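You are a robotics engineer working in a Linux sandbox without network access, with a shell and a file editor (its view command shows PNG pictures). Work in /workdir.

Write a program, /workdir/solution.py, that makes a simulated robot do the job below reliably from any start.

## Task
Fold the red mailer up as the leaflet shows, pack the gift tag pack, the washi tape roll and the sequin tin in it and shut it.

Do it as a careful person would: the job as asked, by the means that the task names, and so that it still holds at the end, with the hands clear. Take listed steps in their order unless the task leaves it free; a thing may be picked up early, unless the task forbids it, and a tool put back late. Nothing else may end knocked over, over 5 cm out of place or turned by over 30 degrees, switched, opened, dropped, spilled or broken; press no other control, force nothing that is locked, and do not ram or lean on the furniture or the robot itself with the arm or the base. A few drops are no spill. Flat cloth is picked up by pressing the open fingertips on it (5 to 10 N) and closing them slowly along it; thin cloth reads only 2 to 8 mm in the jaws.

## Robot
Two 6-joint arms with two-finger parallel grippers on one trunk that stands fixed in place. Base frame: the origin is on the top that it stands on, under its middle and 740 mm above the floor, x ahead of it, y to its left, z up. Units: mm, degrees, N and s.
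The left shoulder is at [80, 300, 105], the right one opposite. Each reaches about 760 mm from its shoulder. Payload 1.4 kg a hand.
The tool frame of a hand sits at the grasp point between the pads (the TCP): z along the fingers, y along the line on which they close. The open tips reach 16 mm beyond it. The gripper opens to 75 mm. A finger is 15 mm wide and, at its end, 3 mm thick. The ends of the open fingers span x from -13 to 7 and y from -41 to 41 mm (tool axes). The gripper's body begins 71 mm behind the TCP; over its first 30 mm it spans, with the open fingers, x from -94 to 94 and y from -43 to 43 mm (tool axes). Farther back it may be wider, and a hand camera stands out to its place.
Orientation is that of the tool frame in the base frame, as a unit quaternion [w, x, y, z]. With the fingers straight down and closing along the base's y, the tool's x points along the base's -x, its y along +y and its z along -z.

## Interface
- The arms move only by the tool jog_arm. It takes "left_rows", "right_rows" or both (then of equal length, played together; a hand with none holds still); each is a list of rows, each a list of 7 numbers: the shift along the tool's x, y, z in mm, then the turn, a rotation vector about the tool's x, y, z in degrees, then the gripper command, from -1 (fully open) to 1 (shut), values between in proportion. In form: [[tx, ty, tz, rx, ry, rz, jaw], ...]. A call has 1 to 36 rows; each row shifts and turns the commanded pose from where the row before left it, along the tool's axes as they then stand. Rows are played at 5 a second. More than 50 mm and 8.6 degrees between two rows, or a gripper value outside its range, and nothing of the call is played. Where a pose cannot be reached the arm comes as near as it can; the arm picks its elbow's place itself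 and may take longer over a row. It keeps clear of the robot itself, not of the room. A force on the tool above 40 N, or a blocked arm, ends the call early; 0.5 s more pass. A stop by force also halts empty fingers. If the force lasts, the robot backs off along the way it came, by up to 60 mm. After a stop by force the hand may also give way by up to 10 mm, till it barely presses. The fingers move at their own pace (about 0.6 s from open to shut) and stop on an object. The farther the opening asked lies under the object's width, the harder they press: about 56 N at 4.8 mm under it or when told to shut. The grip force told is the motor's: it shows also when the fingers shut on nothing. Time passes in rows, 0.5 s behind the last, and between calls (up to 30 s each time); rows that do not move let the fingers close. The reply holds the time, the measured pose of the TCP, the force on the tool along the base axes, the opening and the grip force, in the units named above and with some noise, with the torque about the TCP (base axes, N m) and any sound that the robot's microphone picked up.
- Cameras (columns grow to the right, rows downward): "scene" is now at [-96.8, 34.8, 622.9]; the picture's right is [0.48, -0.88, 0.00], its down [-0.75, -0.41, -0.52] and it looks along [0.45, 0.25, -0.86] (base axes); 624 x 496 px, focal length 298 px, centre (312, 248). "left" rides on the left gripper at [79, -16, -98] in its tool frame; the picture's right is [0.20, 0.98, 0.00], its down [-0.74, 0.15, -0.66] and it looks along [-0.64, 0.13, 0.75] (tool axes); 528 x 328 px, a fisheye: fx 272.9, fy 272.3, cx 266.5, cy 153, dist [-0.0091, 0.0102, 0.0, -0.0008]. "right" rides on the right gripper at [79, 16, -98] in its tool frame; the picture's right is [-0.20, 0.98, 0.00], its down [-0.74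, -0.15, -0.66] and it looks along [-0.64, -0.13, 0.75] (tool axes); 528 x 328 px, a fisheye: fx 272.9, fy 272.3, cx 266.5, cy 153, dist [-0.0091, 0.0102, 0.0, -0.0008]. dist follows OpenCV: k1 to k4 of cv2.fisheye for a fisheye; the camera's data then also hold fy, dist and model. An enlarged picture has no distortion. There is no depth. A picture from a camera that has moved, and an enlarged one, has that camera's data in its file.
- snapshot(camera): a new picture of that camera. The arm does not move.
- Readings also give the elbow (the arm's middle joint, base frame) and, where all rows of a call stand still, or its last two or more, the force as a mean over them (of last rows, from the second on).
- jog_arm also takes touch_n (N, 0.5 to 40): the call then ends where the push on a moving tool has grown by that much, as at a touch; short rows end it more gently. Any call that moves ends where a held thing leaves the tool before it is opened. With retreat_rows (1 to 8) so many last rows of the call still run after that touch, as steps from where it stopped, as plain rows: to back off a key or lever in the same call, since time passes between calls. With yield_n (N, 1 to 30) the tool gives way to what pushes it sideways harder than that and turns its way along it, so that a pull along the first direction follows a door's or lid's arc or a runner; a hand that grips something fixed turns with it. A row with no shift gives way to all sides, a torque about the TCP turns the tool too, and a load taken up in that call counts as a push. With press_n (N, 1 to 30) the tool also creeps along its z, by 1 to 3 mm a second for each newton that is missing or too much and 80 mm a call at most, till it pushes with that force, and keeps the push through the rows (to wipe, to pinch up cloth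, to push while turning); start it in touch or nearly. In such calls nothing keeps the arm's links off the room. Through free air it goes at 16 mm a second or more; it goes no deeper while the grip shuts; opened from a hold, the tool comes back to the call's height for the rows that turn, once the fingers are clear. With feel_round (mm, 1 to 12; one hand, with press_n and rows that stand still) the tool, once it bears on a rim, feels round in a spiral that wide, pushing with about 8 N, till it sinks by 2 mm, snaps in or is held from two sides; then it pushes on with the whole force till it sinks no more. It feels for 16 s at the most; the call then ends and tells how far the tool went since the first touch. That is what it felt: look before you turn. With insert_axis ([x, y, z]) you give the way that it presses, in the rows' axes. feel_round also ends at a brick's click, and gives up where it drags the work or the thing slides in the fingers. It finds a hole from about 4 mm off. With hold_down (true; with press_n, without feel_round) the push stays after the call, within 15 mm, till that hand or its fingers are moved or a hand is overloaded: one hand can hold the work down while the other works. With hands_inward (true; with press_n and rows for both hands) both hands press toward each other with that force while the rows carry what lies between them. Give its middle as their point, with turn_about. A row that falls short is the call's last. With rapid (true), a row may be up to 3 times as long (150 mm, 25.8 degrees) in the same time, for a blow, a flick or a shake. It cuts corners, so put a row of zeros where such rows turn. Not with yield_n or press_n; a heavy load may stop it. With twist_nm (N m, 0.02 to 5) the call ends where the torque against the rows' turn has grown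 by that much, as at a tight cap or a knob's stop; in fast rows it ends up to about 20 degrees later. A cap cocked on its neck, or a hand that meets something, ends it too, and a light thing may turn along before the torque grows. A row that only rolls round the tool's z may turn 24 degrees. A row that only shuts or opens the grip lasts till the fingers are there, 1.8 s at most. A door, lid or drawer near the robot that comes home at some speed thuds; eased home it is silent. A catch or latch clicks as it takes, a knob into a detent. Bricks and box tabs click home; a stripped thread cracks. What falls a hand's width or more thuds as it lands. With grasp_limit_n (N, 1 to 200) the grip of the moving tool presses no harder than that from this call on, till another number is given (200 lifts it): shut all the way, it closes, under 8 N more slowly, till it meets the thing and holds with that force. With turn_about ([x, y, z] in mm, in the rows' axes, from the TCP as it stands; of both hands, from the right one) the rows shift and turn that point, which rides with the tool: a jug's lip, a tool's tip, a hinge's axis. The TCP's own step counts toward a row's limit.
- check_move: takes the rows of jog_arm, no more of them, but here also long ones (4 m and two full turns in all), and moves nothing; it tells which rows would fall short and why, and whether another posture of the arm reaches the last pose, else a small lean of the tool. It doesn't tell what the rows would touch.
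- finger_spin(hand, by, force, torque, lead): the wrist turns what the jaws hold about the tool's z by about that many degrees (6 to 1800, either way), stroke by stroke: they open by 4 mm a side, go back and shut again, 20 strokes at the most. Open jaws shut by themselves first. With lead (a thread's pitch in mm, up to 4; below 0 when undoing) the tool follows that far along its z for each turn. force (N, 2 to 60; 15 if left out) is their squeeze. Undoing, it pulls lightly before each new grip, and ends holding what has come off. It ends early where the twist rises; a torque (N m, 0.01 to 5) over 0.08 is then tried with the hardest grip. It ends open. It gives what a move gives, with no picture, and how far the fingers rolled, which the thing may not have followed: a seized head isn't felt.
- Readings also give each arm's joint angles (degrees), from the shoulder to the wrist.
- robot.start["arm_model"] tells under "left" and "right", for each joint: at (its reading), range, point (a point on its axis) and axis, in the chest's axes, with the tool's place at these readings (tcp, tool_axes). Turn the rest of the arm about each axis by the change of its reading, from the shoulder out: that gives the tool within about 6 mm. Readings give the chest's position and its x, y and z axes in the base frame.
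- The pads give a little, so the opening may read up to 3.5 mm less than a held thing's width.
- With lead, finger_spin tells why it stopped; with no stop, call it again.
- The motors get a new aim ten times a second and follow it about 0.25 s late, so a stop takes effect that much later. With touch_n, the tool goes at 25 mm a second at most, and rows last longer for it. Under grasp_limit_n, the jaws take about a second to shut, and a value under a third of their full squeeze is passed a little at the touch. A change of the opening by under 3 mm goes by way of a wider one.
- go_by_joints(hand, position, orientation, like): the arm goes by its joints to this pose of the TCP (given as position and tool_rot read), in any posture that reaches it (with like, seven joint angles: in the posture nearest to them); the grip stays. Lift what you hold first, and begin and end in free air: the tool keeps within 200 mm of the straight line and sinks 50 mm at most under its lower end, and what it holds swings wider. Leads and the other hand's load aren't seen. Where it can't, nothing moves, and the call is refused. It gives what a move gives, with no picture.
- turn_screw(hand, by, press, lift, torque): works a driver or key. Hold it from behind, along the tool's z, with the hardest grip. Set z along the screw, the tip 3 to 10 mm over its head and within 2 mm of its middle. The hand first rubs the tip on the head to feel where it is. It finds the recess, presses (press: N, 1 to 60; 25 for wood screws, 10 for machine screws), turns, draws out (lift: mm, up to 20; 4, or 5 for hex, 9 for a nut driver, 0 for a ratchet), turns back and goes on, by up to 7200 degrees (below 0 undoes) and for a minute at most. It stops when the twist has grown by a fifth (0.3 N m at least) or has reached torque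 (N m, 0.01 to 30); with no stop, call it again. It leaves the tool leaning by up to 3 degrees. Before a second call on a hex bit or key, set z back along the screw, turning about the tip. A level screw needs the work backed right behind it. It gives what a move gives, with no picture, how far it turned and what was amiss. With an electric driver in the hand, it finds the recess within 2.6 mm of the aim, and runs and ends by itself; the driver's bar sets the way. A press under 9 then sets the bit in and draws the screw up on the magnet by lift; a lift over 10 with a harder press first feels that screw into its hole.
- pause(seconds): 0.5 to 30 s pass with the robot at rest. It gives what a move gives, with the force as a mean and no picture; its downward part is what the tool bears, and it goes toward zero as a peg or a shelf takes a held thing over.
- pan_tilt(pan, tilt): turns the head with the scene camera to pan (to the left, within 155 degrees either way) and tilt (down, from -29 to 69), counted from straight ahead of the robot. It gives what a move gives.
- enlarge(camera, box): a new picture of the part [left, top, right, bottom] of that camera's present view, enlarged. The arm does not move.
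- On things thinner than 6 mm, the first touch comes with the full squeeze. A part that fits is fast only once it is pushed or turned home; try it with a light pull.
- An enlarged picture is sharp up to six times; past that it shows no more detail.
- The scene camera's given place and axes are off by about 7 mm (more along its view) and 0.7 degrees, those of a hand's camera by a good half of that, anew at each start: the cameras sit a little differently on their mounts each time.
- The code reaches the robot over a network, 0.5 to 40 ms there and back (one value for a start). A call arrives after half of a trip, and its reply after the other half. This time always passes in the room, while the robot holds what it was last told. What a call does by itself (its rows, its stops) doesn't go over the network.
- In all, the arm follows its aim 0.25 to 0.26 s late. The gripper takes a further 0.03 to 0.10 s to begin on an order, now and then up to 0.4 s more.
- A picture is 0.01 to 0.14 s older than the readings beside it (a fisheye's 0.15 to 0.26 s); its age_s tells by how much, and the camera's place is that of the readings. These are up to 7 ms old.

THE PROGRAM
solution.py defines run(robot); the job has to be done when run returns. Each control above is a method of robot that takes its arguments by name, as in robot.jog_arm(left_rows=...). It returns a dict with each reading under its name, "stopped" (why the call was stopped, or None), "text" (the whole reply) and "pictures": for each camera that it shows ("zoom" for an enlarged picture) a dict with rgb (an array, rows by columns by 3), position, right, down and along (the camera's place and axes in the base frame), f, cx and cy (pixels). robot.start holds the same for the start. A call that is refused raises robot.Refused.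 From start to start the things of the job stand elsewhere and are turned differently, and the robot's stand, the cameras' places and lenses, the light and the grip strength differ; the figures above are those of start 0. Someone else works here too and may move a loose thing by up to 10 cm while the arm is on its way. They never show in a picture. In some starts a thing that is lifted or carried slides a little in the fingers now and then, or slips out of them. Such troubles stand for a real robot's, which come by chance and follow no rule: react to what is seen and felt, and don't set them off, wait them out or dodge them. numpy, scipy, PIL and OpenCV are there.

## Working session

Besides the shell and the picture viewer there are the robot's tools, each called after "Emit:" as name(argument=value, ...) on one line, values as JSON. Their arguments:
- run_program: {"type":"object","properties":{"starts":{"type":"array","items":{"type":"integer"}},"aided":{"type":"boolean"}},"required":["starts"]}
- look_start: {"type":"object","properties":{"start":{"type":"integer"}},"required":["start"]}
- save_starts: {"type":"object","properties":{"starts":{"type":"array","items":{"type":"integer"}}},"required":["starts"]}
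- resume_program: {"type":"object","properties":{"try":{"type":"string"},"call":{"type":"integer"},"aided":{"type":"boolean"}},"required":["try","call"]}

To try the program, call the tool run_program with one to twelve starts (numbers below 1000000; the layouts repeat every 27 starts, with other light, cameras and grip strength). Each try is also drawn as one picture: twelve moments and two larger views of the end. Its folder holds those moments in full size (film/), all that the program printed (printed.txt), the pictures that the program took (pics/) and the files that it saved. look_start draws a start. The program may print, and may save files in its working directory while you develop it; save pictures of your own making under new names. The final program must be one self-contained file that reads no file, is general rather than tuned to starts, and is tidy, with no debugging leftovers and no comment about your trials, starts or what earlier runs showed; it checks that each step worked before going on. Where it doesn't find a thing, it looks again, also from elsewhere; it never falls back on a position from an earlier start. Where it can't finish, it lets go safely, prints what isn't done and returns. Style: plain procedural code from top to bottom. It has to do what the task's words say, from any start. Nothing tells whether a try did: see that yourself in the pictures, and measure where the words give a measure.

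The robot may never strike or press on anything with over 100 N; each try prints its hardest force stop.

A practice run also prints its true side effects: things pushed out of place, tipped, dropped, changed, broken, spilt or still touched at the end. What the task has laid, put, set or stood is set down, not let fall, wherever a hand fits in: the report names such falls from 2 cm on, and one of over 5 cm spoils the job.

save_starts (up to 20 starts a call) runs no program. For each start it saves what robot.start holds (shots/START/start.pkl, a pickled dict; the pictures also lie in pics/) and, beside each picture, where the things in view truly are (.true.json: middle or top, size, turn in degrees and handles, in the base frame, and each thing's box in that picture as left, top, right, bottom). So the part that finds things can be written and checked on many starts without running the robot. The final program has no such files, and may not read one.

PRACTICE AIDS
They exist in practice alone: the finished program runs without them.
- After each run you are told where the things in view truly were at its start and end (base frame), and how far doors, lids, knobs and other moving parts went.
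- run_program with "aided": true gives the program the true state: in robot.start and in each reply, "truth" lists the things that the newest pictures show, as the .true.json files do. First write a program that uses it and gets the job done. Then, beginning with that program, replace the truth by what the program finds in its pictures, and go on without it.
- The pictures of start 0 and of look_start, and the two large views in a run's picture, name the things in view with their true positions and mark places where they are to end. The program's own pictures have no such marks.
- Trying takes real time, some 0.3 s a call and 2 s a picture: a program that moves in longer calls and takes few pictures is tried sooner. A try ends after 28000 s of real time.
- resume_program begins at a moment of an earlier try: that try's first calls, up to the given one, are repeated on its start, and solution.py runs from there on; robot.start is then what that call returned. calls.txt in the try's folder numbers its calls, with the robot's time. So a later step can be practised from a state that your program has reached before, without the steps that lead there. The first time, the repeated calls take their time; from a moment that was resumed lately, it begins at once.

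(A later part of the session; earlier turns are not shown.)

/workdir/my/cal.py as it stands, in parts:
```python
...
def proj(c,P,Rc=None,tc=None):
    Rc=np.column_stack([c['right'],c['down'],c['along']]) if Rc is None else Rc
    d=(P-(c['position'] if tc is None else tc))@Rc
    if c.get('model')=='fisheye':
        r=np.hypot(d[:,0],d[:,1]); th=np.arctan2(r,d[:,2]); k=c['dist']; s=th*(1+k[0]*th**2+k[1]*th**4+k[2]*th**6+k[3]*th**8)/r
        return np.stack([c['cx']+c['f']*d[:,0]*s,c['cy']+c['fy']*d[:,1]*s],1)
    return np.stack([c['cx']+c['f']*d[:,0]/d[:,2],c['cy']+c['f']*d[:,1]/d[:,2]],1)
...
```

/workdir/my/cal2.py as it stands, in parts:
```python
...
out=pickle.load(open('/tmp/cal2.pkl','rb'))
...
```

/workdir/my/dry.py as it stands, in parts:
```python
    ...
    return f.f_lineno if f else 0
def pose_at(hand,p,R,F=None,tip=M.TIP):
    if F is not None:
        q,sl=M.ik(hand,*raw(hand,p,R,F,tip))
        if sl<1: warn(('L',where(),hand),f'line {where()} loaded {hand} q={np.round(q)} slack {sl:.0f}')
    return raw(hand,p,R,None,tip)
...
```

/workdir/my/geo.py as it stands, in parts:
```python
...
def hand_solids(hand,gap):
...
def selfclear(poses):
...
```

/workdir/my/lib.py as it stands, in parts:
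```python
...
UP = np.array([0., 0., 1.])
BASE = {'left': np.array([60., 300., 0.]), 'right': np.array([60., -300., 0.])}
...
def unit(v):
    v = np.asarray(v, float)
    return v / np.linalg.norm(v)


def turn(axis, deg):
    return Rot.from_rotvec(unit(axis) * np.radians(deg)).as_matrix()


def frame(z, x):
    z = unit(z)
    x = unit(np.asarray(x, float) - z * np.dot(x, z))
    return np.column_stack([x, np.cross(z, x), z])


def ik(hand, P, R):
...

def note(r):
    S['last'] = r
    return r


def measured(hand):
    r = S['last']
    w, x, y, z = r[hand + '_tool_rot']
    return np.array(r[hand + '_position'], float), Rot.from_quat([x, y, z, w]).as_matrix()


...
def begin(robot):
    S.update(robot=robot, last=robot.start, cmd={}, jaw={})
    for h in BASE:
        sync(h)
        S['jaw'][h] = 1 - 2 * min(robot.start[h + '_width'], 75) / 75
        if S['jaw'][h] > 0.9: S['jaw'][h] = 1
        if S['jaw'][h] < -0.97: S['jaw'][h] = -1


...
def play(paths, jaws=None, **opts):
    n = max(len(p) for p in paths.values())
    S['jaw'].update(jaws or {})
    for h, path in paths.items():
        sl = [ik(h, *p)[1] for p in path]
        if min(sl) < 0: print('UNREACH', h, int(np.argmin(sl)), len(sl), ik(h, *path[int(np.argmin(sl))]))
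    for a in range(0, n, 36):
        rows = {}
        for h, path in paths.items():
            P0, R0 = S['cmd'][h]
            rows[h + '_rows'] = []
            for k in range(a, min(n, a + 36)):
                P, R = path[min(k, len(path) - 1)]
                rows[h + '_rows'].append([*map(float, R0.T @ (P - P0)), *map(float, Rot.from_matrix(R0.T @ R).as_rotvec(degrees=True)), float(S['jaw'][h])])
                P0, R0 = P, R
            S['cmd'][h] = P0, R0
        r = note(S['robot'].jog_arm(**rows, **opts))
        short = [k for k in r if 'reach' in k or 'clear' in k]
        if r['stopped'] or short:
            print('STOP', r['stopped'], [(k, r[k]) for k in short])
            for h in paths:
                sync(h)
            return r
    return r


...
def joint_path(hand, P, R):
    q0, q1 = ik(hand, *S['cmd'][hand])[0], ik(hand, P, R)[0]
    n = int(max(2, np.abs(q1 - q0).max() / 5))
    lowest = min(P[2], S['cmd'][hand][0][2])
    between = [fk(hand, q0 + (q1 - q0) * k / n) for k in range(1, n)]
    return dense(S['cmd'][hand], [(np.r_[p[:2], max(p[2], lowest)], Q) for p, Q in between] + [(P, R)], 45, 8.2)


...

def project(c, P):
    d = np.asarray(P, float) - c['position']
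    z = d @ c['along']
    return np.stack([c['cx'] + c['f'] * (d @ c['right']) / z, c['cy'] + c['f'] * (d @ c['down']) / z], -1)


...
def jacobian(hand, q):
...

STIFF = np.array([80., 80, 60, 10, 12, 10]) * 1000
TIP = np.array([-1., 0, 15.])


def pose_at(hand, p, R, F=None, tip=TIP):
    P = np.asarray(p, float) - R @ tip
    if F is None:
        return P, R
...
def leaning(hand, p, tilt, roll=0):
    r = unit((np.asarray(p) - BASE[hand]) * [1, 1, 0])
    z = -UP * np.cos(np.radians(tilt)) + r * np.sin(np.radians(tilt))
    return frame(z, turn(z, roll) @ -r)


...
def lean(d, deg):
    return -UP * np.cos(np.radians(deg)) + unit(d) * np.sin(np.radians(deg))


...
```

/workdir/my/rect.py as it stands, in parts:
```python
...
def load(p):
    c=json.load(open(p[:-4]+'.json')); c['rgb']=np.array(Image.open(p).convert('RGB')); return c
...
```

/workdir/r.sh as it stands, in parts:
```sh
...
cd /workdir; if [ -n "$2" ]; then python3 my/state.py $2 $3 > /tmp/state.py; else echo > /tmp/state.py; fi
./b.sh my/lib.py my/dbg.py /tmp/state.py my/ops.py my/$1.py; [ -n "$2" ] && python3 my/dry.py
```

```bash
cd /workdir; cat > my/cal3.py <<'EOF'
import sys;sys.path.insert(0,'/workdir/my')
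from cal2 import *
for key,L in out.items():
    Rm=Rot.from_matrix([d['Rm'] for d in L]); m=Rm.mean()
    tm=np.array([d['tm'] for d in L])
    # is the variation a fixed vector in the base frame?
    A=np.vstack([np.hstack([np.eye(3),d['Rt'].T]) for d in L]); x=np.linalg.lstsq(A,tm.ravel(),rcond=None)[0]
    rv=(Rm*m.inv()).as_rotvec(degrees=True); y=np.linalg.lstsq(A,rv.ravel(),rcond=None)[0]
    print(key,'tm',tm.mean(0),tm.std(0),'fit',x,(A@x-tm.ravel()).std().round(2),'rot sd',rv.std(0),y,(A@y-rv.ravel()).std().round(2), m.as_rotvec(degrees=True))
EOF
python3 my/cal3.py; cat runs/063_start1/pics/077_right.json; python3 - <<'EOF'
import pickle
s=pickle.load(open('/workdir/shots/1/start.pkl','rb'))
print(s.keys()); print(s['arm_model']['right']); print(s['text'][:1500])
EOF
```

```text
(0, 'left') tm [ 78.33 -16.21 -98.38] [0.13 0.26 0.22] fit [ 78.59 -16.26 -98.12   0.21  -0.21   0.32] 0.17 rot sd [0.03 0.06 0.05] [ 0.03  0.03  0.07 -0.01 -0.03  0.08] 0.04 [-34.41 -27.93  74.61]
(0, 'right') tm [ 77.95  16.61 -97.1 ] [0.56 0.59 0.33] fit [ 78.66  16.45 -98.01  -0.54   1.19  -0.59] 0.13 rot sd [0.05 0.06 0.06] [-0.03 -0.06  0.21 -0.05 -0.09  0.2 ] 0.04 [-29.52 -36.19  96.72]
(1, 'left') tm [ 78.34 -16.21 -98.22] [0.22 0.3  0.21] fit [ 78.6  -16.3  -97.32   0.24  -0.07   0.97] 0.16 rot sd [0.04 0.06 0.05] [ 0.03 -0.03 -0.13  0.08 -0.03 -0.12] 0.04 [-34.37 -27.9   74.71]
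(1, 'right') tm [ 78.4   17.06 -97.57] [0.66 0.3  0.17] fit [ 78.41  16.35 -97.41  -0.95   0.32   0.12] 0.15 rot sd [0.04 0.05 0.05] [ 0.02  0.04  0.05  0.06 -0.    0.06] 0.04 [-29.55 -36.25  96.79]
(2, 'left') tm [ 78.34 -16.4  -98.2 ] [0.23 0.26 0.21] fit [ 78.5  -16.19 -97.58  -0.11  -0.26   0.67] 0.16 rot sd [0.05 0.04 0.05] [ 0.01 -0.01  0.04  0.02  0.    0.04] 0.04 [-34.35 -27.94  74.69]
(2, 'right') tm [ 78.07  16.31 -97.52] [0.38 0.5  0.25] fit [ 78.53  16.49 -98.02   0.39   0.8   -0.31] 0.14 rot sd [0.04 0.04 0.04] [-0.   -0.02  0.02 -0.03 -0.    0.01] 0.04 [-29.48 -36.21  96.8 ]
(3, 'left') tm [ 78.49 -16.24 -98.39] [0.23 0.28 0.23] fit [ 78.55 -16.33 -97.94   0.23  -0.02   0.49] 0.19 rot sd [0.06 0.05 0.03] [ 0.01 -0.   -0.07  0.01 -0.03 -0.06] 0.05 [-34.38 -27.93  74.68]
(3, 'right') tm [ 78.69  16.92 -97.22] [0.83 0.57 0.19] fit [ 78.63  16.2  -97.79  -1.13   0.6   -0.33] 0.21 rot sd [0.04 0.05 0.03] [-0.04 -0.    0.07 -0.01 -0.07  0.06] 0.04 [-29.52 -36.25  96.8 ]
{"position": [220.6, -153.7, 190.6], "right": [-0.9913, 0.0435, 0.1245], "down": [0.1271, 0.5667, 0.8141], "along": [-0.0352, 0.8228, -0.5672], "f": 272.9, "cx": 266.5, "cy": 153.0, "fy": 272.3, "dist": [-0.0091, 0.0102, 0.0, -0.0008], "model": "fisheye", "age_s": 0.235}dict_keys(['stopped', 'text', 'clock', 'left_position', 'left_tool_rot', 'left_ft_force', 'left_wrist_torque', 'left_width', 'left_finger_force', 'left_joint angles', 'left_elbow', 'right_position', 'right_tool_rot', 'right_ft_force', 'right_wrist_torque', 'right_width', 'right_finger_force', 'right_joint angles', 'right_elbow', 'chest position', 'chest axes', 'head pan, tilt', 'pictures', 'arm_model'])
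{'at': [0.47, 26.15, 0.0, 72.25, 83.16, 89.67, 0.68], 'range': [[-148.0, 173.0], [-88.0, 118.0], [0.0, 0.0], [2.0, 175.0], [-88.0, 88.0], [2.0, 178.0], [-118.0, 118.0]], 'point': [[60.0, -300.0, -40.9], [80.0, -299.8, 0.0], [80.0, -299.8, 0.0], [196.3, -298.9, 237.0], [447.5, -296.8, 260.6], [484.9, -296.5, 185.5], [444.5, -296.7, 151.3]], 'axis': [[0.0, 0.0, 1.0], [-0.0081, 1.0, 0.0], [0.0, 0.0, 0.0], [-0.0081, 1.0, 0.0], [-0.0081, 1.0, 0.0], [-0.9996, -0.0081, 0.0273], [-0.0273, 0.0056, -0.9996]], 'slides': [False, False, False, False, False, False, False], 'tcp': [396.9, -295.8, 21.6], 'tool_axes': [[-0.9996, 0.0038, 0.0273], [0.0039, 1.0, 0.0055], [-0.0273, 0.0056, -0.9996]]}
clock: 0.0
left_position: [396.3, 295.2, 129.6]
left_tool_rot: [-0.01, -0.002, 1.0, -0.004]
left_ft_force: [0.0, -0.7, -0.2]
left_wrist_torque: [0.02, 0.02, 0.01]
left_width: 74.9
left_finger_force: 0.0
left_joint angles: [0.5, 25.6, 0.0, 72.2, 83.3, 89.5, 0.7]
left_elbow: [194.0, 299.0, 342.9]
right_position: [396.8, -295.8, 126.6]
right_tool_rot: [-0.014, 0.002, 1.0, 0.003]
right_ft_force: [1.0, 0.3, 0.2]
right_wrist_torque: [0.0, 0.0, 0.02]
right_width: 74.9
right_finger_force: 0.1
right_joint angles: [0.5, 26.1, 0.0, 72.3, 83.2, 89.7, 0.7]
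right_elbow: [196.1, -299.1, 342.0]
chest position: [-0.1, 0.0, 105.0]
chest axes: [[1.0, 0.0, 0.0], [0.0, 1.0, 0.0], [0.0, 0.0, 1.0]]
head pan, tilt: [44.4, 64.2]
```

```bash
cd /workdir; cat > my/cal4.py <<'EOF'
import sys;sys.path.insert(0,'/workdir/my')
from cal2 import *
MT={'left':np.array([78.55,-16.3,-97.7]),'right':np.array([78.55,16.3,-97.7])}
MR={'left':Rot.from_rotvec([-34.38,-27.93,74.68],degrees=True).as_matrix(),'right':Rot.from_rotvec([-29.52,-36.23,96.78],degrees=True).as_matrix()}
rv=lambda v:Rot.from_rotvec(v,degrees=True).as_matrix()
def fk2(hand,q,l):
    az, sh, el, wr, side, roll = np.radians(q)
    r = np.array([np.cos(az), np.sin(az), 0]); n = np.cross(UP, r)
    along = lambda a: r * np.sin(a) + UP * np.cos(a)
    pitch = sh + el + wr
    W = BASE[hand] + 20 * r + 105 * UP + (264+l[0]) * along(sh) + (252.2+l[1]) * along(sh + el - np.radians(13.76)) + (74+l[2]) * along(pitch)
    z = along(pitch) * np.cos(side) + n * np.sin(side)
    R = frame(z, turn(z, np.degrees(roll)) @ along(pitch + np.pi / 2))
    return W + 166.3 * z + 44 * R[:, 0], R
for key,L in out.items():
    h=key[1]
    for i,d in enumerate(L):
        Rt=np.column_stack([d['c'][k] for k in('right','down','along')])@MR[h].T; Pt=d['c']['position']-Rt@MT[h]
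        Rt=Rot.from_matrix(Rt).as_matrix()
        d['q']=ik(h,Pt,Rt)[0]
    for i,d in enumerate(L):
        prev=L[i-1]['q'] if i else ik(h,*pose_at(h,[290,300*(1 if h=='left' else -1),120],leaning(h,np.array([290,300*(1 if h=='left' else -1),120.]),15)))[0]
        d['dir']=np.tanh((d['q']-prev)/2)
NP=48
def cp(h,d,x):
    q=d['q']+x[:6]+x[12:18]*d['g']/[1,400,400,100,100,35]+x[18:24]*np.tanh(d['g']/[1,20,20,10,10,5])+x[24:30]*d['dir']+x[39:45]*(d['q']-[0,10,100,60,0,0])/57
    P,R=fk2(h,q,x[30:33]); Q=rv(x[36:39]); P=BASE[h]+Q@(P-BASE[h])+x[33:36]; R=Q@R
    return R@rv(x[9:12])@MR[h],P+R@(MT[h]+x[6:9])
SD=np.r_[[2.]*6,[4]*3,[.4]*3,[1]*6,[.5]*6,[.5]*6,[3]*3,[3]*3,[.5]*3,[1]*6,[1]*3]
G={'base':range(12),'grav':range(13,18),'sgn':range(19,24),'dir':range(24,30),'len':range(30,33),'bpos':range(33,36),'btilt':range(36,38),'gain':range(39,45)}
def run(s,groups,show=False):
    idx=np.concatenate([list(G[g]) for g in groups]); n=len(idx)
    def un(y):
        X={}
        for j,h in enumerate(BASE): X[h]=np.zeros(NP); X[h][idx]=y[3+j*n:3+(j+1)*n]
        return X
    def world(d,y,R,t):
        C=np.array([d['b']['x'],d['b']['y'],0]); Q=turn(UP,-y[2]); return Q@R,C+Q@(t-C-[y[0],y[1],0])
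    def f(y):
        X=un(y)
        return np.concatenate([((proj(d['c'],d['P'],*world(d,y,*cp(h,d,X[h])))-d['tg'])*d['n']).sum(1)/np.sqrt(len(d['P'])/20) for h in BASE for d in out[s,h]]+[X[h][idx]/SD[idx] for h in BASE]+[y[:3]/0.3])
    r=least_squares(f,np.zeros(3+2*n)); X=un(r.x); msg=''
    for h in BASE:
        E=[]
        for d in out[s,h]:
            R,t=world(d,r.x,*cp(h,d,X[h])); tip=MR[h].T@(TIP-MT[h])
            E.append(np.r_[t+R@tip-d['t']-d['R']@tip,Rot.from_matrix(R@d['R'].T).as_rotvec(degrees=True)])
        E=np.array(E); msg+=' | %s %.1f mm %.2f deg'%(h[0],np.sqrt((E[:,:3]**2).sum(1).mean()),np.sqrt((E[:,3:]**2).sum(1).mean()))
        if show: print(h,*[f'{g}{X[h][list(G[g])]}' for g in groups])
    print(s,groups,'cost %.0f'%r.cost,r.x[:3],msg)
if __name__=='__main__':
  for s in range(4):
    for gs in [[],['grav'],['sgn'],['dir'],['len'],['bpos'],['btilt'],['gain']]: run(s,['base']+gs)
EOF
time python3 my/cal4.py
```

```text
0 ['base'] cost 213 [-0.19 -1.41  0.93]  | l 2.3 mm 0.57 deg | r 2.0 mm 0.54 deg
0 ['base', 'grav'] cost 163 [ 0.27 -0.49  1.02]  | l 2.1 mm 0.45 deg | r 1.9 mm 0.50 deg
0 ['base', 'sgn'] cost 179 [ 0.26 -0.9   1.1 ]  | l 2.2 mm 0.52 deg | r 1.8 mm 0.47 deg
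0 ['base', 'dir'] cost 148 [ 0.23 -0.8   0.89]  | l 2.1 mm 0.49 deg | r 2.1 mm 0.53 deg
0 ['base', 'len'] cost 148 [ 0.2  -0.2   0.88]  | l 1.9 mm 0.48 deg | r 1.8 mm 0.48 deg
0 ['base', 'bpos'] cost 143 [ 0.03 -0.07  0.35]  | l 2.2 mm 0.48 deg | r 1.6 mm 0.46 deg
0 ['base', 'btilt'] cost 159 [-0.55 -1.18  0.56]  | l 2.1 mm 0.37 deg | r 1.6 mm 0.37 deg
0 ['base', 'gain'] cost 156 [ 0.36 -0.35  1.14]  | l 2.0 mm 0.51 deg | r 1.7 mm 0.45 deg
1 ['base'] cost 299 [1.68 0.89 0.98]  | l 2.4 mm 0.59 deg | r 4.0 mm 0.94 deg
1 ['base', 'grav'] cost 276 [1.54 0.24 0.97]  | l 2.5 mm 0.60 deg | r 3.4 mm 0.80 deg
1 ['base', 'sgn'] cost 284 [1.73 0.63 0.99]  | l 2.4 mm 0.59 deg | r 3.9 mm 0.93 deg
1 ['base', 'dir'] cost 224 [1.44 0.98 0.7 ]  | l 2.2 mm 0.48 deg | r 3.8 mm 1.00 deg
1 ['base', 'len'] cost 273 [1.48 0.2  1.08]  | l 2.5 mm 0.63 deg | r 3.3 mm 0.79 deg
1 ['base', 'bpos'] cost 169 [0.19 0.01 0.45]  | l 2.0 mm 0.42 deg | r 2.6 mm 0.58 deg
1 ['base', 'btilt'] cost 198 [0.97 0.61 1.24]  | l 2.2 mm 0.43 deg | r 2.6 mm 0.52 deg
1 ['base', 'gain'] cost 233 [1.4  0.05 1.11]  | l 2.4 mm 0.58 deg | r 3.1 mm 0.73 deg
2 ['base'] cost 195 [ 1.28 -0.35  0.21]  | l 2.9 mm 0.65 deg | r 2.3 mm 0.44 deg
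2 ['base', 'grav'] cost 164 [ 0.92 -0.22  0.13]  | l 2.2 mm 0.55 deg | r 2.1 mm 0.39 deg
2 ['base', 'sgn'] cost 181 [ 1.27 -0.28  0.24]  | l 2.7 mm 0.62 deg | r 2.3 mm 0.46 deg
2 ['base', 'dir'] cost 157 [ 1.03 -0.3   0.13]  | l 2.8 mm 0.64 deg | r 2.3 mm 0.48 deg
2 ['base', 'len'] cost 158 [ 0.83 -0.03  0.16]  | l 2.1 mm 0.49 deg | r 1.7 mm 0.40 deg
2 ['base', 'bpos'] cost 150 [ 0.12 -0.02  0.04]  | l 2.0 mm 0.42 deg | r 2.1 mm 0.37 deg
2 ['base', 'btilt'] cost 135 [ 0.63 -0.2   0.11]  | l 2.3 mm 0.44 deg | r 1.9 mm 0.30 deg
2 ['base', 'gain'] cost 146 [ 0.81 -0.09  0.09]  | l 2.2 mm 0.55 deg | r 1.8 mm 0.41 deg
3 ['base'] cost 277 [-1.96 -1.11 -1.04]  | l 2.5 mm 0.73 deg | r 2.3 mm 0.46 deg
3 ['base', 'grav'] cost 177 [-1.07 -0.49 -0.82]  | l 2.2 mm 0.61 deg | r 2.4 mm 0.44 deg
3 ['base', 'sgn'] cost 227 [-1.52 -0.79 -0.88]  | l 2.4 mm 0.70 deg | r 2.2 mm 0.40 deg
3 ['base', 'dir'] cost 178 [-1.1  -0.55 -0.81]  | l 2.3 mm 0.71 deg | r 1.9 mm 0.44 deg
3 ['base', 'len'] cost 225 [-1.07 -0.22 -0.85]  | l 2.3 mm 0.75 deg | r 2.3 mm 0.47 deg
3 ['base', 'bpos'] cost 185 [-0.1  -0.02 -0.38]  | l 2.5 mm 0.76 deg | r 2.1 mm 0.47 deg
3 ['base', 'btilt'] cost 228 [-2.22 -1.1  -0.86]  | l 1.9 mm 0.54 deg | r 2.1 mm 0.44 deg
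3 ['base', 'gain'] cost 175 [-0.78 -0.   -0.82]  | l 2.4 mm 0.78 deg | r 2.2 mm 0.46 deg
real	0m29.399s
user	0m52.844s
sys	0m0.144s
```

```bash
cd /workdir; python3 - <<'EOF'
import sys;sys.path.insert(0,'my')
from cal4 import *
from PIL import Image
ims=[]
for s in range(4):
    D=pickle.load(open(f'/workdir/runs/063_start{s}/cal.pkl','rb'))
    c=[d[1] for d in D if d[0]=='left'][1]
    im=cv2.resize(c['rgb'],None,fx=1.5,fy=1.5,interpolation=cv2.INTER_CUBIC)
    pts=np.array([(x,sg*y,15.5) for sg in(1,-1) for x in(5,-7) for y in (37.5,40.5)])
    for p in proj(c,pts,MR['left'],MT['left']): cv2.circle(im,tuple(int(v*1.5+.25) for v in p),1,(0,255,0),-1)
    ims.append(im)
Image.fromarray(np.vstack([np.hstack(ims[:2]),np.hstack(ims[2:])])).save('my/o.png')
EOF
```

```text
(no output)
```

View /workdir/my/o.png

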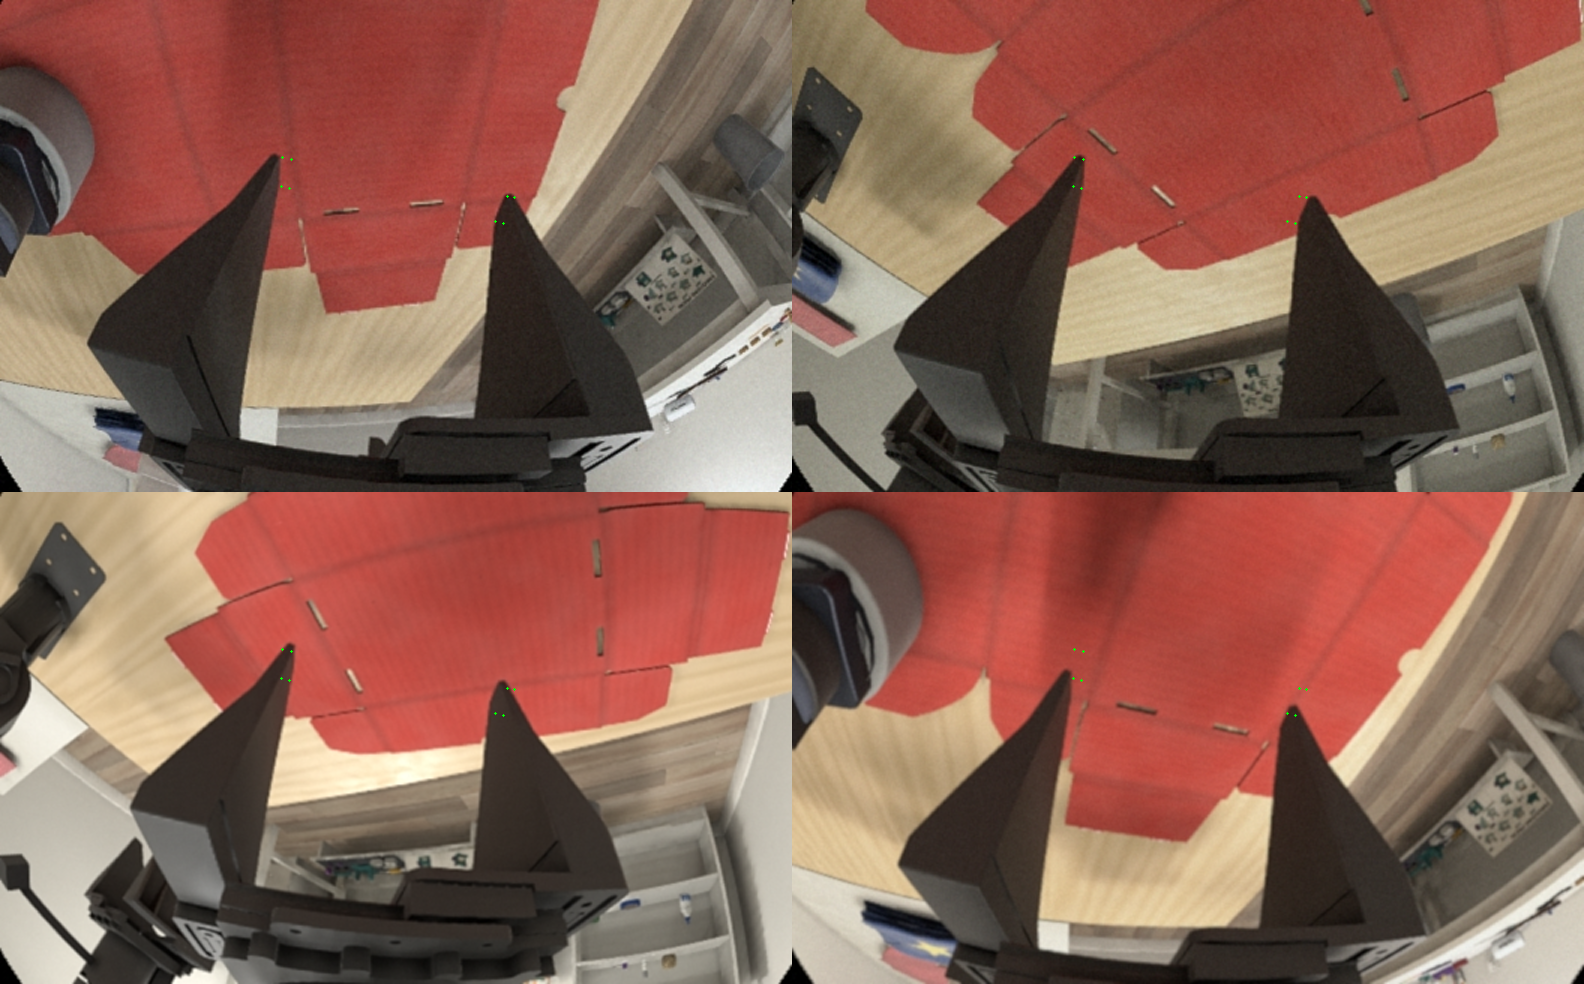

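```bash
cd /workdir; cat > my/cal5.py <<'EOF'
import sys;sys.path.insert(0,'/workdir/my')
from cal4 import *
def apexes(cs,h):
    im=np.percentile([c['rgb'][...,0] for c in cs],60,axis=0).astype('f4'); res=[]
    for u,v in proj(cs[0],np.array([(5,sg*39,15.5) for sg in(-1,1)]),MR[h],MT[h]):
        u0,v0=int(u)-35,int(v)-32; w=cv2.resize(im[v0:v0+80,u0:u0+70],None,fx=4,fy=4,interpolation=cv2.INTER_CUBIC)
        dark=(w<(np.percentile(w,5)+np.median(w[:60]))/2).astype('u1')
        n,lab,stats,_=cv2.connectedComponentsWithStats(dark); Y,X=np.nonzero(lab==1+np.argmax(stats[1:,4]))
        top=Y<Y.min()+10
        res.append([u0+(X[top].mean()+.5)/4-.5,v0+Y.min()/4-.5])
    return np.array(res)
if __name__=='__main__':
    AP={}
    for s in range(4):
        D=pickle.load(open(f'/workdir/runs/063_start{s}/cal.pkl','rb'))
        for h in BASE:
            cs=[d[1] for d in D if d[0]==h]; AP[s,h]=apexes(cs,h); print(s,h,AP[s,h].ravel(),apexes(cs[:5],h).ravel()-AP[s,h].ravel(),cs[0]['f'],cs[0]['cx'])
    groups=['base','grav','dir','bpos','btilt','len']
    idx=np.concatenate([list(G[g]) for g in groups]); n=len(idx)
    for s in range(4):
      for wt in (0,1):
        def un(y):
            X={}
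            for j,h in enumerate(BASE): X[h]=np.zeros(NP); X[h][idx]=y[6+j*n:6+(j+1)*n]
            return X
        def world(d,y,R,t):
            C=np.array([d['b']['x'],d['b']['y'],0]); Q=turn(UP,-y[2]); return Q@R,C+Q@(t-C-[y[0],y[1],0])
        def tipres(y,h,x): return (proj(out[s,h][0]['c'],np.array([(5+y[3],sg*(39+y[4]),15.5+y[5]) for sg in(-1,1)]),rv(x[9:12])@MR[h],MT[h]+x[6:9])-AP[s,h]).ravel()
        def f(y):
            X=un(y)
            return np.concatenate([((proj(d['c'],d['P'],*world(d,y,*cp(h,d,X[h])))-d['tg'])*d['n']).sum(1)/np.sqrt(len(d['P'])/20) for h in BASE for d in out[s,h]]+[X[h][idx]/SD[idx] for h in BASE]+[y[:3]/0.3,y[3:6]/3]+[wt*tipres(y,h,X[h])/0.5 for h in BASE])
        r=least_squares(f,np.zeros(6+2*n)); X=un(r.x)
        print(s,wt,'cost %.0f'%r.cost,r.x[:6])
        for h in BASE:
            print('  ',h[0],tipres(r.x,h,X[h]),*([f'{g}{X[h][list(G[g])]}' for g in groups] if wt else [X[h][6:12]]))
EOF
time python3 my/cal5.py
```

```text
0 left [182.56 102.25 339.07 128.75] [-0.11  0.   -0.08  0.  ] 272.9 266.5
0 right [192.5  131.25 336.38 105.5 ] [-0.04  0.    0.02  0.  ] 272.9 266.5
1 left [190.95 103.   346.96 130.25] [-0.01  0.   -0.    0.  ] 272.9 266.5
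1 right [190.07 123.75 344.84  96.  ] [ 0.07  0.   -0.11  0.  ] 272.9 266.5
2 left [192.83 100.5  334.46 125.5 ] [-0.06  0.   -0.08 -0.25] 272.9 266.5
2 right [187.59 137.5  340.25 110.75] [0.01 0.   0.04 0.25] 272.9 266.5
3 left [182.5  118.   333.86 142.  ] [-0.05  0.   -0.03  0.  ] 272.9 266.5
3 right [185.8  126.25 342.3   99.  ] [-0.01  0.    0.04  0.  ] 272.9 266.5
0 0 cost 50 [-0.01 -0.02  0.18 -0.   -0.   -0.  ]
   l [1.18 0.34 1.35 1.02] [-4.2   3.06  4.32  0.2   0.17 -0.03]
   r [-0.81  2.26  1.81  3.33] [ 2.72  1.5  -1.6   0.03 -0.02 -0.12]
0 1 cost 52 [-0.01 -0.03  0.18  0.14 -0.06  1.77]
   l [ 0.19 -0.03  0.02  0.05] base[ 0.21 -0.1  -0.32 -0.06 -0.67  0.25 -4.01  4.17  5.66  0.27  0.17  0.22] grav[ 0.69  0.6   0.44  1.24 -0.25] dir[-0.16 -0.06 -0.05 -0.02 -0.06 -0.05] bpos[ 1.75 -1.16  0.91] btilt[ 0.16 -0.57] len[-3.35 -1.62 -2.33]
   r [-0.15 -0.24  0.11  0.27] base[ 0.2   0.46 -0.48 -0.59 -1.72 -2.74  2.65  2.21 -2.29  0.02 -0.03  0.22] grav[ 0.46  0.7   0.28  0.77 -0.84] dir[-0.15 -0.06 -0.05 -0.03  0.01 -0.06] bpos[-0.55  3.69  3.17] btilt[-0.1  -0.79] len[-0.93 -0.24 -1.26]
1 0 cost 64 [ 0.1  -0.02  0.39  0.   -0.    0.  ]
   l [ 0.41 -0.81 -0.3  -1.13] [-5.01 -0.8   3.29 -0.    0.37  0.05]
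   r [ 1.54 -5.39 -1.16 -4.49] [-6.17 -2.27 -1.91 -0.18 -0.18 -0.05]
1 1 cost 65 [ 0.1  -0.01  0.39 -0.63  0.17 -1.87]
   l [ 0.02  0.1  -0.05 -0.01] base[-0.12  0.03 -0.78 -0.19  1.99  0.47 -5.28 -0.94  1.74  0.    0.37 -0.02] grav[ 0.28  0.18  0.64 -0.36  0.12] dir[-0.18 -0.06 -0.03  0.03 -0.1  -0.  ] bpos[-2.29 -3.81 -1.93] btilt[ 0.39 -0.62] len[-5.37 -1.01 -0.28]
   r [ 0.01 -0.14  0.12 -0.01] base[ 1.07  0.1  -0.62 -3.4  -1.49 -2.25 -6.   -1.62 -0.58 -0.17 -0.18  0.18] grav[ 0.42  0.08  0.24  0.36 -0.64] dir[-0.22 -0.01 -0.04 -0.09 -0.09 -0.03] bpos[-8.09  4.84 -0.14] btilt[ 0.06 -0.94] len[-3.13 -2.55  0.2 ]
2 0 cost 57 [ 0.03 -0.01 -0.08 -0.   -0.    0.  ]
   l [-0.67  2.93  0.77  3.02] [ 3.4   0.48 -5.86  0.05 -0.29 -0.21]
   r [ 1.23 -2.43  0.6  -1.03] [ 0.39  1.68  3.41  0.27 -0.12 -0.04]
2 1 cost 59 [ 0.02  0.   -0.07  0.53 -0.21 -0.33]
   l [0.07 0.12 0.08 0.02] base[ 0.65  0.6  -0.6  -0.43 -0.79 -4.98  3.15  0.85 -7.75  0.08 -0.29 -0.15] grav[ 0.47  0.03  0.44  1.5  -0.25] dir[-0.15 -0.03 -0.01 -0.02 -0.07 -0.01] bpos[-1.61 -1.51 -0.34] btilt[-0.06 -0.78] len[-1.39 -4.16  0.62]
   r [ 0.02 -0.28  0.1   0.14] base[ 0.31  0.16  0.31 -1.32 -0.48 -0.62  0.44  2.65  4.94  0.28 -0.12  0.37] grav[ 0.32 -0.05  0.33  0.97 -0.02] dir[-0.18 -0.02 -0.02 -0.03 -0.06 -0.03] bpos[-0.8   1.16  1.24] btilt[-0.05 -0.78] len[-2.79 -1.36 -1.67]
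3 0 cost 62 [-0.16 -0.01 -0.24 -0.    0.    0.  ]
   l [-0.02 -0.86  0.1  -0.86] [ 4.98  1.86  4.95 -0.63 -0.32  0.  ]
   r [-0.18  0.53 -0.86  1.06] [-6.1   1.25  3.18  0.29  0.33 -0.02]
3 1 cost 63 [-0.16 -0.01 -0.25 -0.16  0.09 -0.03]
   l [-0.2  -0.1   0.22 -0.03] base[-0.27  0.24  0.01  0.24 -0.26  1.41  5.15  1.76  5.19 -0.63 -0.33 -0.03] grav[ 0.6   0.48  0.34  0.63 -0.14] dir[-0.18 -0.04 -0.01 -0.   -0.05 -0.04] bpos[ 5.82 -1.04 -0.15] btilt[ 0.22 -1.08] len[-2.43 -1.84 -0.27]
   r [ 0.13 -0.08 -0.23  0.22] base[-0.5   0.43 -0.91  2.86 -0.11  0.57 -6.54  0.87  2.87  0.22  0.36  0.01] grav[ 0.38  1.15  0.39  0.64 -0.13] dir[-0.14 -0.01  0.04 -0.01 -0.06 -0.06] bpos[10.16  2.5   0.14] btilt[-0.09 -0.51] len[-2.29 -1.58  0.53]
real	0m14.680s
user	0m21.284s
sys	0m0.108s
```

```bash
cd /workdir; ls runs/057_start0/pics runs/058_start0/pics runs/061_start0/pics runs/049_start0/pics runs/048_start0/pics| grep png | tr '\n' ' '; python3 - <<'EOF'
import glob,numpy as np,cv2
from PIL import Image
fs=[sorted(glob.glob(f'/workdir/runs/{r}_start0/pics/*{k}.png'))[i] for r,k,i in [('048','scene',-1),('049','scene',-1),('058','scene',1),('061','zoom',-1),('062','scene',-1),('057','scene',-1)]]
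ims=[cv2.resize(np.array(Image.open(f).convert('RGB')),(624,496)) for f in fs]
Image.fromarray(np.vstack([np.hstack(ims[:3]),np.hstack(ims[3:])])).save('/workdir/my/o.png')
EOF
```

```text
075_scene.png 076_scene.png 093_scene.png 107_scene.png 120_scene.png 128_scene.png 129_scene.png 130_scene.png 141_scene.png 155_scene.png 175_scene.png 231_zoom.png 232_scene.png 241_scene.png 242_zoom.png 246_scene.png 247_zoom.png 249_zoom.png 250_scene.png 255_scene.png 264_scene.png 275_scene.png 286_scene.png 292_scene.png 297_scene.png 321_scene.png 322_zoom.png 328_zoom.png 329_scene.png 354_scene.png 373_scene.png 392_scene.png 394_scene.png 395_zoom.png 404_scene.png 406_scene.png 
```

View /workdir/my/o.png

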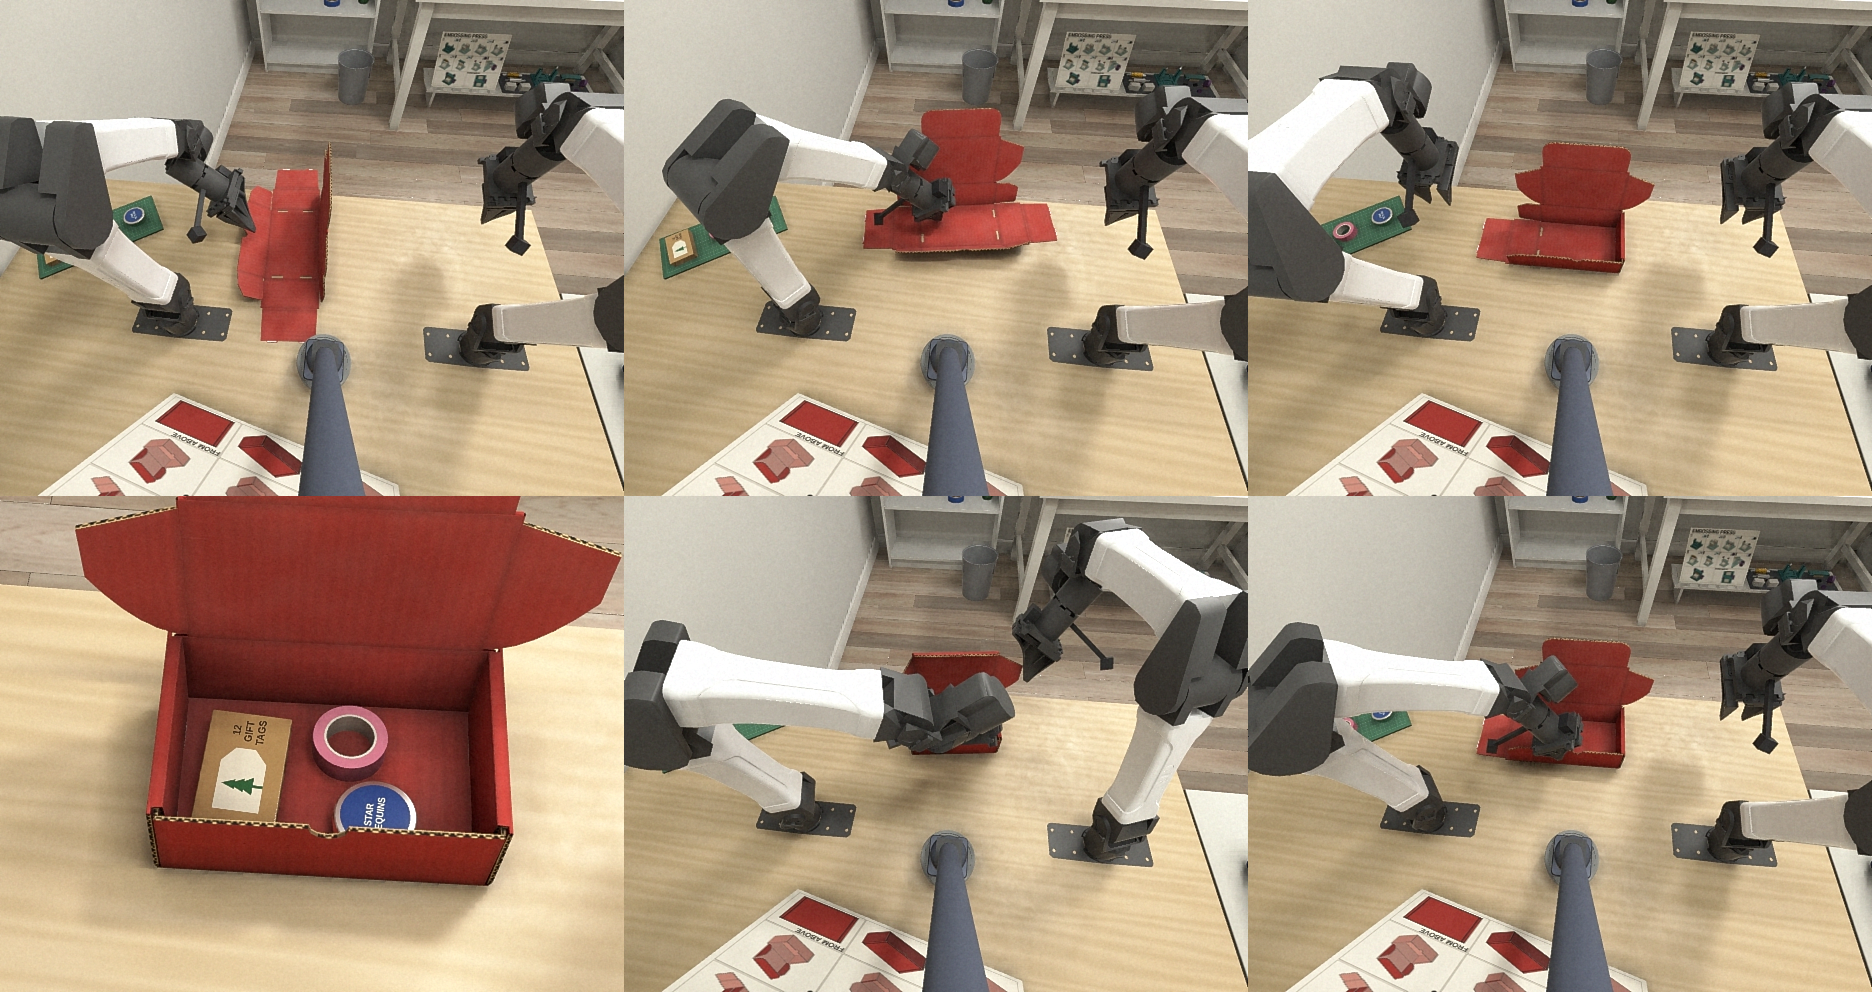

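```bash
cd /workdir; mkdir -p my/v1 && cp my/lib.py my/ops.py my/dbg.py my/dry.py my/v1/; python3 - <<'EOF'
import re
s=open('my/lib.py').read()
s=s.replace('''def turn(axis, deg):
    return Rot.from_rotvec(unit(axis) * np.radians(deg)).as_matrix()
''','''def rotation(degrees):
    return cv2.Rodrigues(np.radians(np.asarray(degrees, float)))[0]


def turn(axis, deg):
    return rotation(unit(axis) * deg)


def cross(a, b):
    return np.array([a[1] * b[2] - a[2] * b[1], a[2] * b[0] - a[0] * b[2], a[0] * b[1] - a[1] * b[0]])
''').replace('np.cross(','cross(')
s=s.replace('''    return v / np.linalg.norm(v)''','''    return v / np.sqrt(v @ v)''')
a=s.index('def fk('); b=s.index('def note(')
s=s[:a]+'''def chain(hand, q):
    az, sh, el, wr, side, roll = np.radians(q)
    r = np.array([np.cos(az), np.sin(az), 0])
    n = cross(UP, r)
    along = lambda a: r * np.sin(a) + UP * np.cos(a)
    pitch = sh + el + wr
    shoulder = BASE[hand] + 20 * r + 105 * UP
    elbow = shoulder + 264 * along(sh)
    wrist = elbow + 252.2 * along(sh + el - np.radians(13.76))
    W = wrist + 74 * along(pitch)
    z = along(pitch) * np.cos(side) + n * np.sin(side)
    R = frame(z, turn(z, np.degrees(roll)) @ along(pitch + np.pi / 2))
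    return W + 166.3 * z + 44 * R[:, 0], R, [BASE[hand], shoulder, elbow, wrist, W, W], [UP, n, n, n, -along(pitch + np.pi / 2), z]


def fk(hand, q):
    return chain(hand, q)[:2]


def torques(hand, q, point, F):
    P, R, joints, axes = chain(hand, q)
    return np.array([axis @ cross(P + R @ point - joint, F) for joint, axis in zip(joints, axes)])


def sagged(hand, q):
    return q + SAG * torques(hand, q, np.array([-35, 0, -110]), -UP)


def corrected(hand, q, error):
    P, R = fk(hand, q + error[:6])
    Q = rotation([error[9], error[10], 0])
    return BASE[hand] + error[6:9] + (1 + error[11] / 100) * Q @ (P - BASE[hand]), Q @ R


def true_pose(hand, P, R):
    return corrected(hand, sagged(hand, ik(hand, P, R)[0]), S['error'][hand])


def motor_pose(hand, P, R):
    p, Q = P, R
    for _ in range(3):
        got, turned = true_pose(hand, p, Q) if ik(hand, p, Q)[1] > -12 else (P, R)
        p, Q = p + P - got, R @ turned.T @ Q
    return p, Q


'''+s[b:]
s=s.replace('''def measured(hand):
    r = S['last']
    w, x, y, z = r[hand + '_tool_rot']
    return np.array(r[hand + '_position'], float), Rot.from_quat([x, y, z, w]).as_matrix()
''','''def reading(hand):
    r = S['last']
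    w, x, y, z = r[hand + '_tool_rot']
    return np.array(r[hand + '_position'], float), Rot.from_quat([x, y, z, w]).as_matrix()


def measured(hand):
    return true_pose(hand, *reading(hand))
''')
s=s.replace("S.update(robot=robot, last=robot.start, cmd={}, jaw={})","S.update(robot=robot, last=robot.start, cmd={}, jaw={}, error={h: USUAL_ERROR for h in BASE})")
s=s.replace("S = {}\n","""STIFF = np.array([80., 80, 60, 10, 12, 10]) * 1000
SAG = np.array([0, 0.45 / 400, 0.4 / 400, 0.35 / 100, 0.8 / 100, 0])
USUAL_ERROR = np.array([0, 0, 0, 0, 0, 0, 0, 0, 0, 0, -0.7, -0.6, 0, 0, 0, 0, 0, 0])
ERROR_SPREAD = np.array([1, 1, 1, 2, 2, 2.5, 4, 4, 2, 0.3, 0.3, 0.4, 4, 4, 4, 0.4, 0.4, 0.4])
TIP = np.array([-1., 0, 15.])
S = {}
""")
s=s.replace('''            P0, R0 = S['cmd'][h]
            rows[h + '_rows'] = []
            for k in range(a, min(n, a + 36)):
                P, R = path[min(k, len(path) - 1)]
''','''            P0, R0 = motor_pose(h, *S['cmd'][h])
            rows[h + '_rows'] = []
            for k in range(a, min(n, a + 36)):
                S['cmd'][h] = path[min(k, len(path) - 1)]
                P, R = motor_pose(h, *S['cmd'][h])
''').replace('''            S['cmd'][h] = P0, R0
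        r = note''','''        r = note''')
a=s.index('def project('); b=s.index('def pose_at(')
s=s[:a]+s[b:]
s=s.replace('''    tau = jacobian(hand, q).T @ np.r_[F, cross(R @ tip, F)]
    return fk(hand, q + np.degrees(tau / STIFF))''','''    return fk(hand, q + np.degrees(torques(hand, q, tip, F) / STIFF))''')
s=s.replace('45, 8.2)','44, 8.0)')
open('my/lib.py','w').write(s)
EOF
cat > my/views.py <<'EOF'
import sys;sys.path.insert(0,'/workdir/my')
from lib import *
import geo,glob
S['error']={h:USUAL_ERROR for h in BASE}
MT=np.array([78.55,-16.3,-97.7])
# poses the operations use, mirrored onto the left arm
Q=[]
for run in ['048','049','057','058','061','062','033']:
    for e in pickle.load(open(f'/workdir/runs/{run}_start0/log.pkl','rb')):
        if not e.get('tags'): continue
        for h in BASE:
            P,R=e['S']['cmd'][h]
            if abs(P[1])<230 and 100<P[0]<450 and P[2]<200:
                q=ik(h,P,R)[0]; Q.append(q if h=='left' else q*[-1,1,1,1,-1,-1])
Q=np.array(Q); print(len(Q),Q.min(0),Q.max(0),np.median(Q,0))
def jac(q,pt,cam):
    def f(x):
        P,R=corrected('left',q,x)
        if cam: Rc=R@rotation(x[15:18]); Pc=P+R@(MT+x[12:15]); return Pc+Rc@(pt-MT),Rc
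        return P+R@pt,R
    P0,R0=f(np.zeros(18)); J=np.zeros((6,18))
    for i in range(18):
        P,R=f(0.01*np.eye(18)[i]); J[:,i]=np.r_[P-P0,Rot.from_matrix(R@R0.T).as_rotvec(degrees=True)]/0.01
    return J
JT=np.vstack([jac(q,TIP,0)[:3] for q in Q[::3]]); M=JT.T@JT/(len(JT)/3)
rng=np.random.default_rng(0); C=[]
while len(C)<1500:
    az,tilt,roll=rng.integers(-15,3)*10,rng.integers(0,9)*10,rng.integers(-13,14)*10
    d=turn(UP,az)[:,0]; R=frame(lean(d,tilt),turn(lean(d,tilt),roll)@-d)
    p=np.array([rng.integers(16,42),rng.integers(-16,28),rng.integers(7,20)])*10.
    P,R=pose_at('left',p,R); q,sl=ik('left',P,R)
    if sl<10: continue
    cam=P+R@MT; v=R@unit(np.array([-0.64,0.13,0.75])+0.22*np.array([0.74,-0.15,0.66]))
    if v[2]>-0.45 or cam[2]<150: continue
    hit=cam-v*cam[2]/v[2]
    if np.linalg.norm(hit[:2]-[195,10])>75 or np.linalg.norm(hit-cam)<200: continue
    if geo.selfclear({'left':(P,R),'right':pose_at('right',[290,-300,120],leaning('right',np.array([290,-300,120.]),15))})[1]<45: continue
    if min((P+V@R.T)[:,2].min() for V in geo.hand_solids('left',75).values())<55: continue
    J=jac(q,R.T@(hit-P),1)/np.array([1.3,1.3,1.3,.3,.3,.3])[:,None]
    C.append((np.r_[p,az,tilt,roll].astype(int),q,J.T@J))
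I0=np.diag(1/ERROR_SPREAD**2); I0[12:15,12:15]+=np.eye(3)
cost=lambda I:np.sqrt(np.trace(np.linalg.solve(I,M)))
print('prior',cost(I0))
for n in (6,8):
    sel=list(range(n))
    for it in range(3):
        for k in range(n):
            I=I0+sum(C[j][2] for i,j in enumerate(sel) if i!=k)
            sel[k]=int(np.argmin([cost(I+c[2])+1e3*(j in sel[:k]+sel[k+1:]) for j,c in enumerate(C)]))
    print(n,'%.2f'%cost(I0+sum(C[j][2] for j in sel)))
    for j in sorted(sel,key=lambda j:C[j][1][5]): print(tuple(int(v) for v in C[j][0]),C[j][1])
EOF
time python3 my/views.py
```

```text
245 [-75.6 -37.   78.7 -49.3 -76.3 -87.4] [ 15.9  32.2 160.6  82.2  37.6 101.7] [-39.6  -0.3 134.9  28.8 -19.4  19. ]
prior 16.0556837539035
6 1.49
(170, 10, 90, -60, 50, -100) [ -62.6  -36.4  156.    10.4    2.  -101.7]
(240, -50, 90, -10, 0, -50) [-56.6  25.6  77.6  76.8   0.  -96.6]
(210, 140, 90, -110, 50, -130) [ -5.9   2.3 127.9  66.  -48.  -18.6]
(260, 130, 110, -110, 60, -120) [ -4.9  16.8 112.4  75.1 -56.7  -1.7]
(180, 110, 100, 0, 30, 120) [-87.3  -9.3 123.4  64.3  30.   33.1]
(240, 180, 100, -60, 40, 70) [-28.  -51.7 146.3  50.  -19.9  95.6]
8 1.34
(160, -70, 90, 20, 10, -10) [ -73.4   23.1   80.2   77.3   10.  -103.5]
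(170, 10, 90, -60, 50, -100) [ -62.6  -36.4  156.    10.4    2.  -101.7]
(210, 140, 90, -110, 50, -130) [ -5.9   2.3 127.9  66.  -48.  -18.6]
(260, 130, 110, -110, 60, -120) [ -4.9  16.8 112.4  75.1 -56.7  -1.7]
(170, 210, 180, -50, 40, 80) [-78.9 -61.5 128.1  77.1  18.1  57.1]
(220, 80, 90, -20, 40, 120) [-83.9 -16.8 137.4  39.1  35.3  62.6]
(240, 180, 100, -60, 40, 70) [-28.  -51.7 146.3  50.  -19.9  95.6]
(230, 30, 70, -100, 0, 70) [-65.3   8.  105.2  66.8   0.  104.7]
real	0m20.829s
user	0m20.820s
sys	0m0.094s
```

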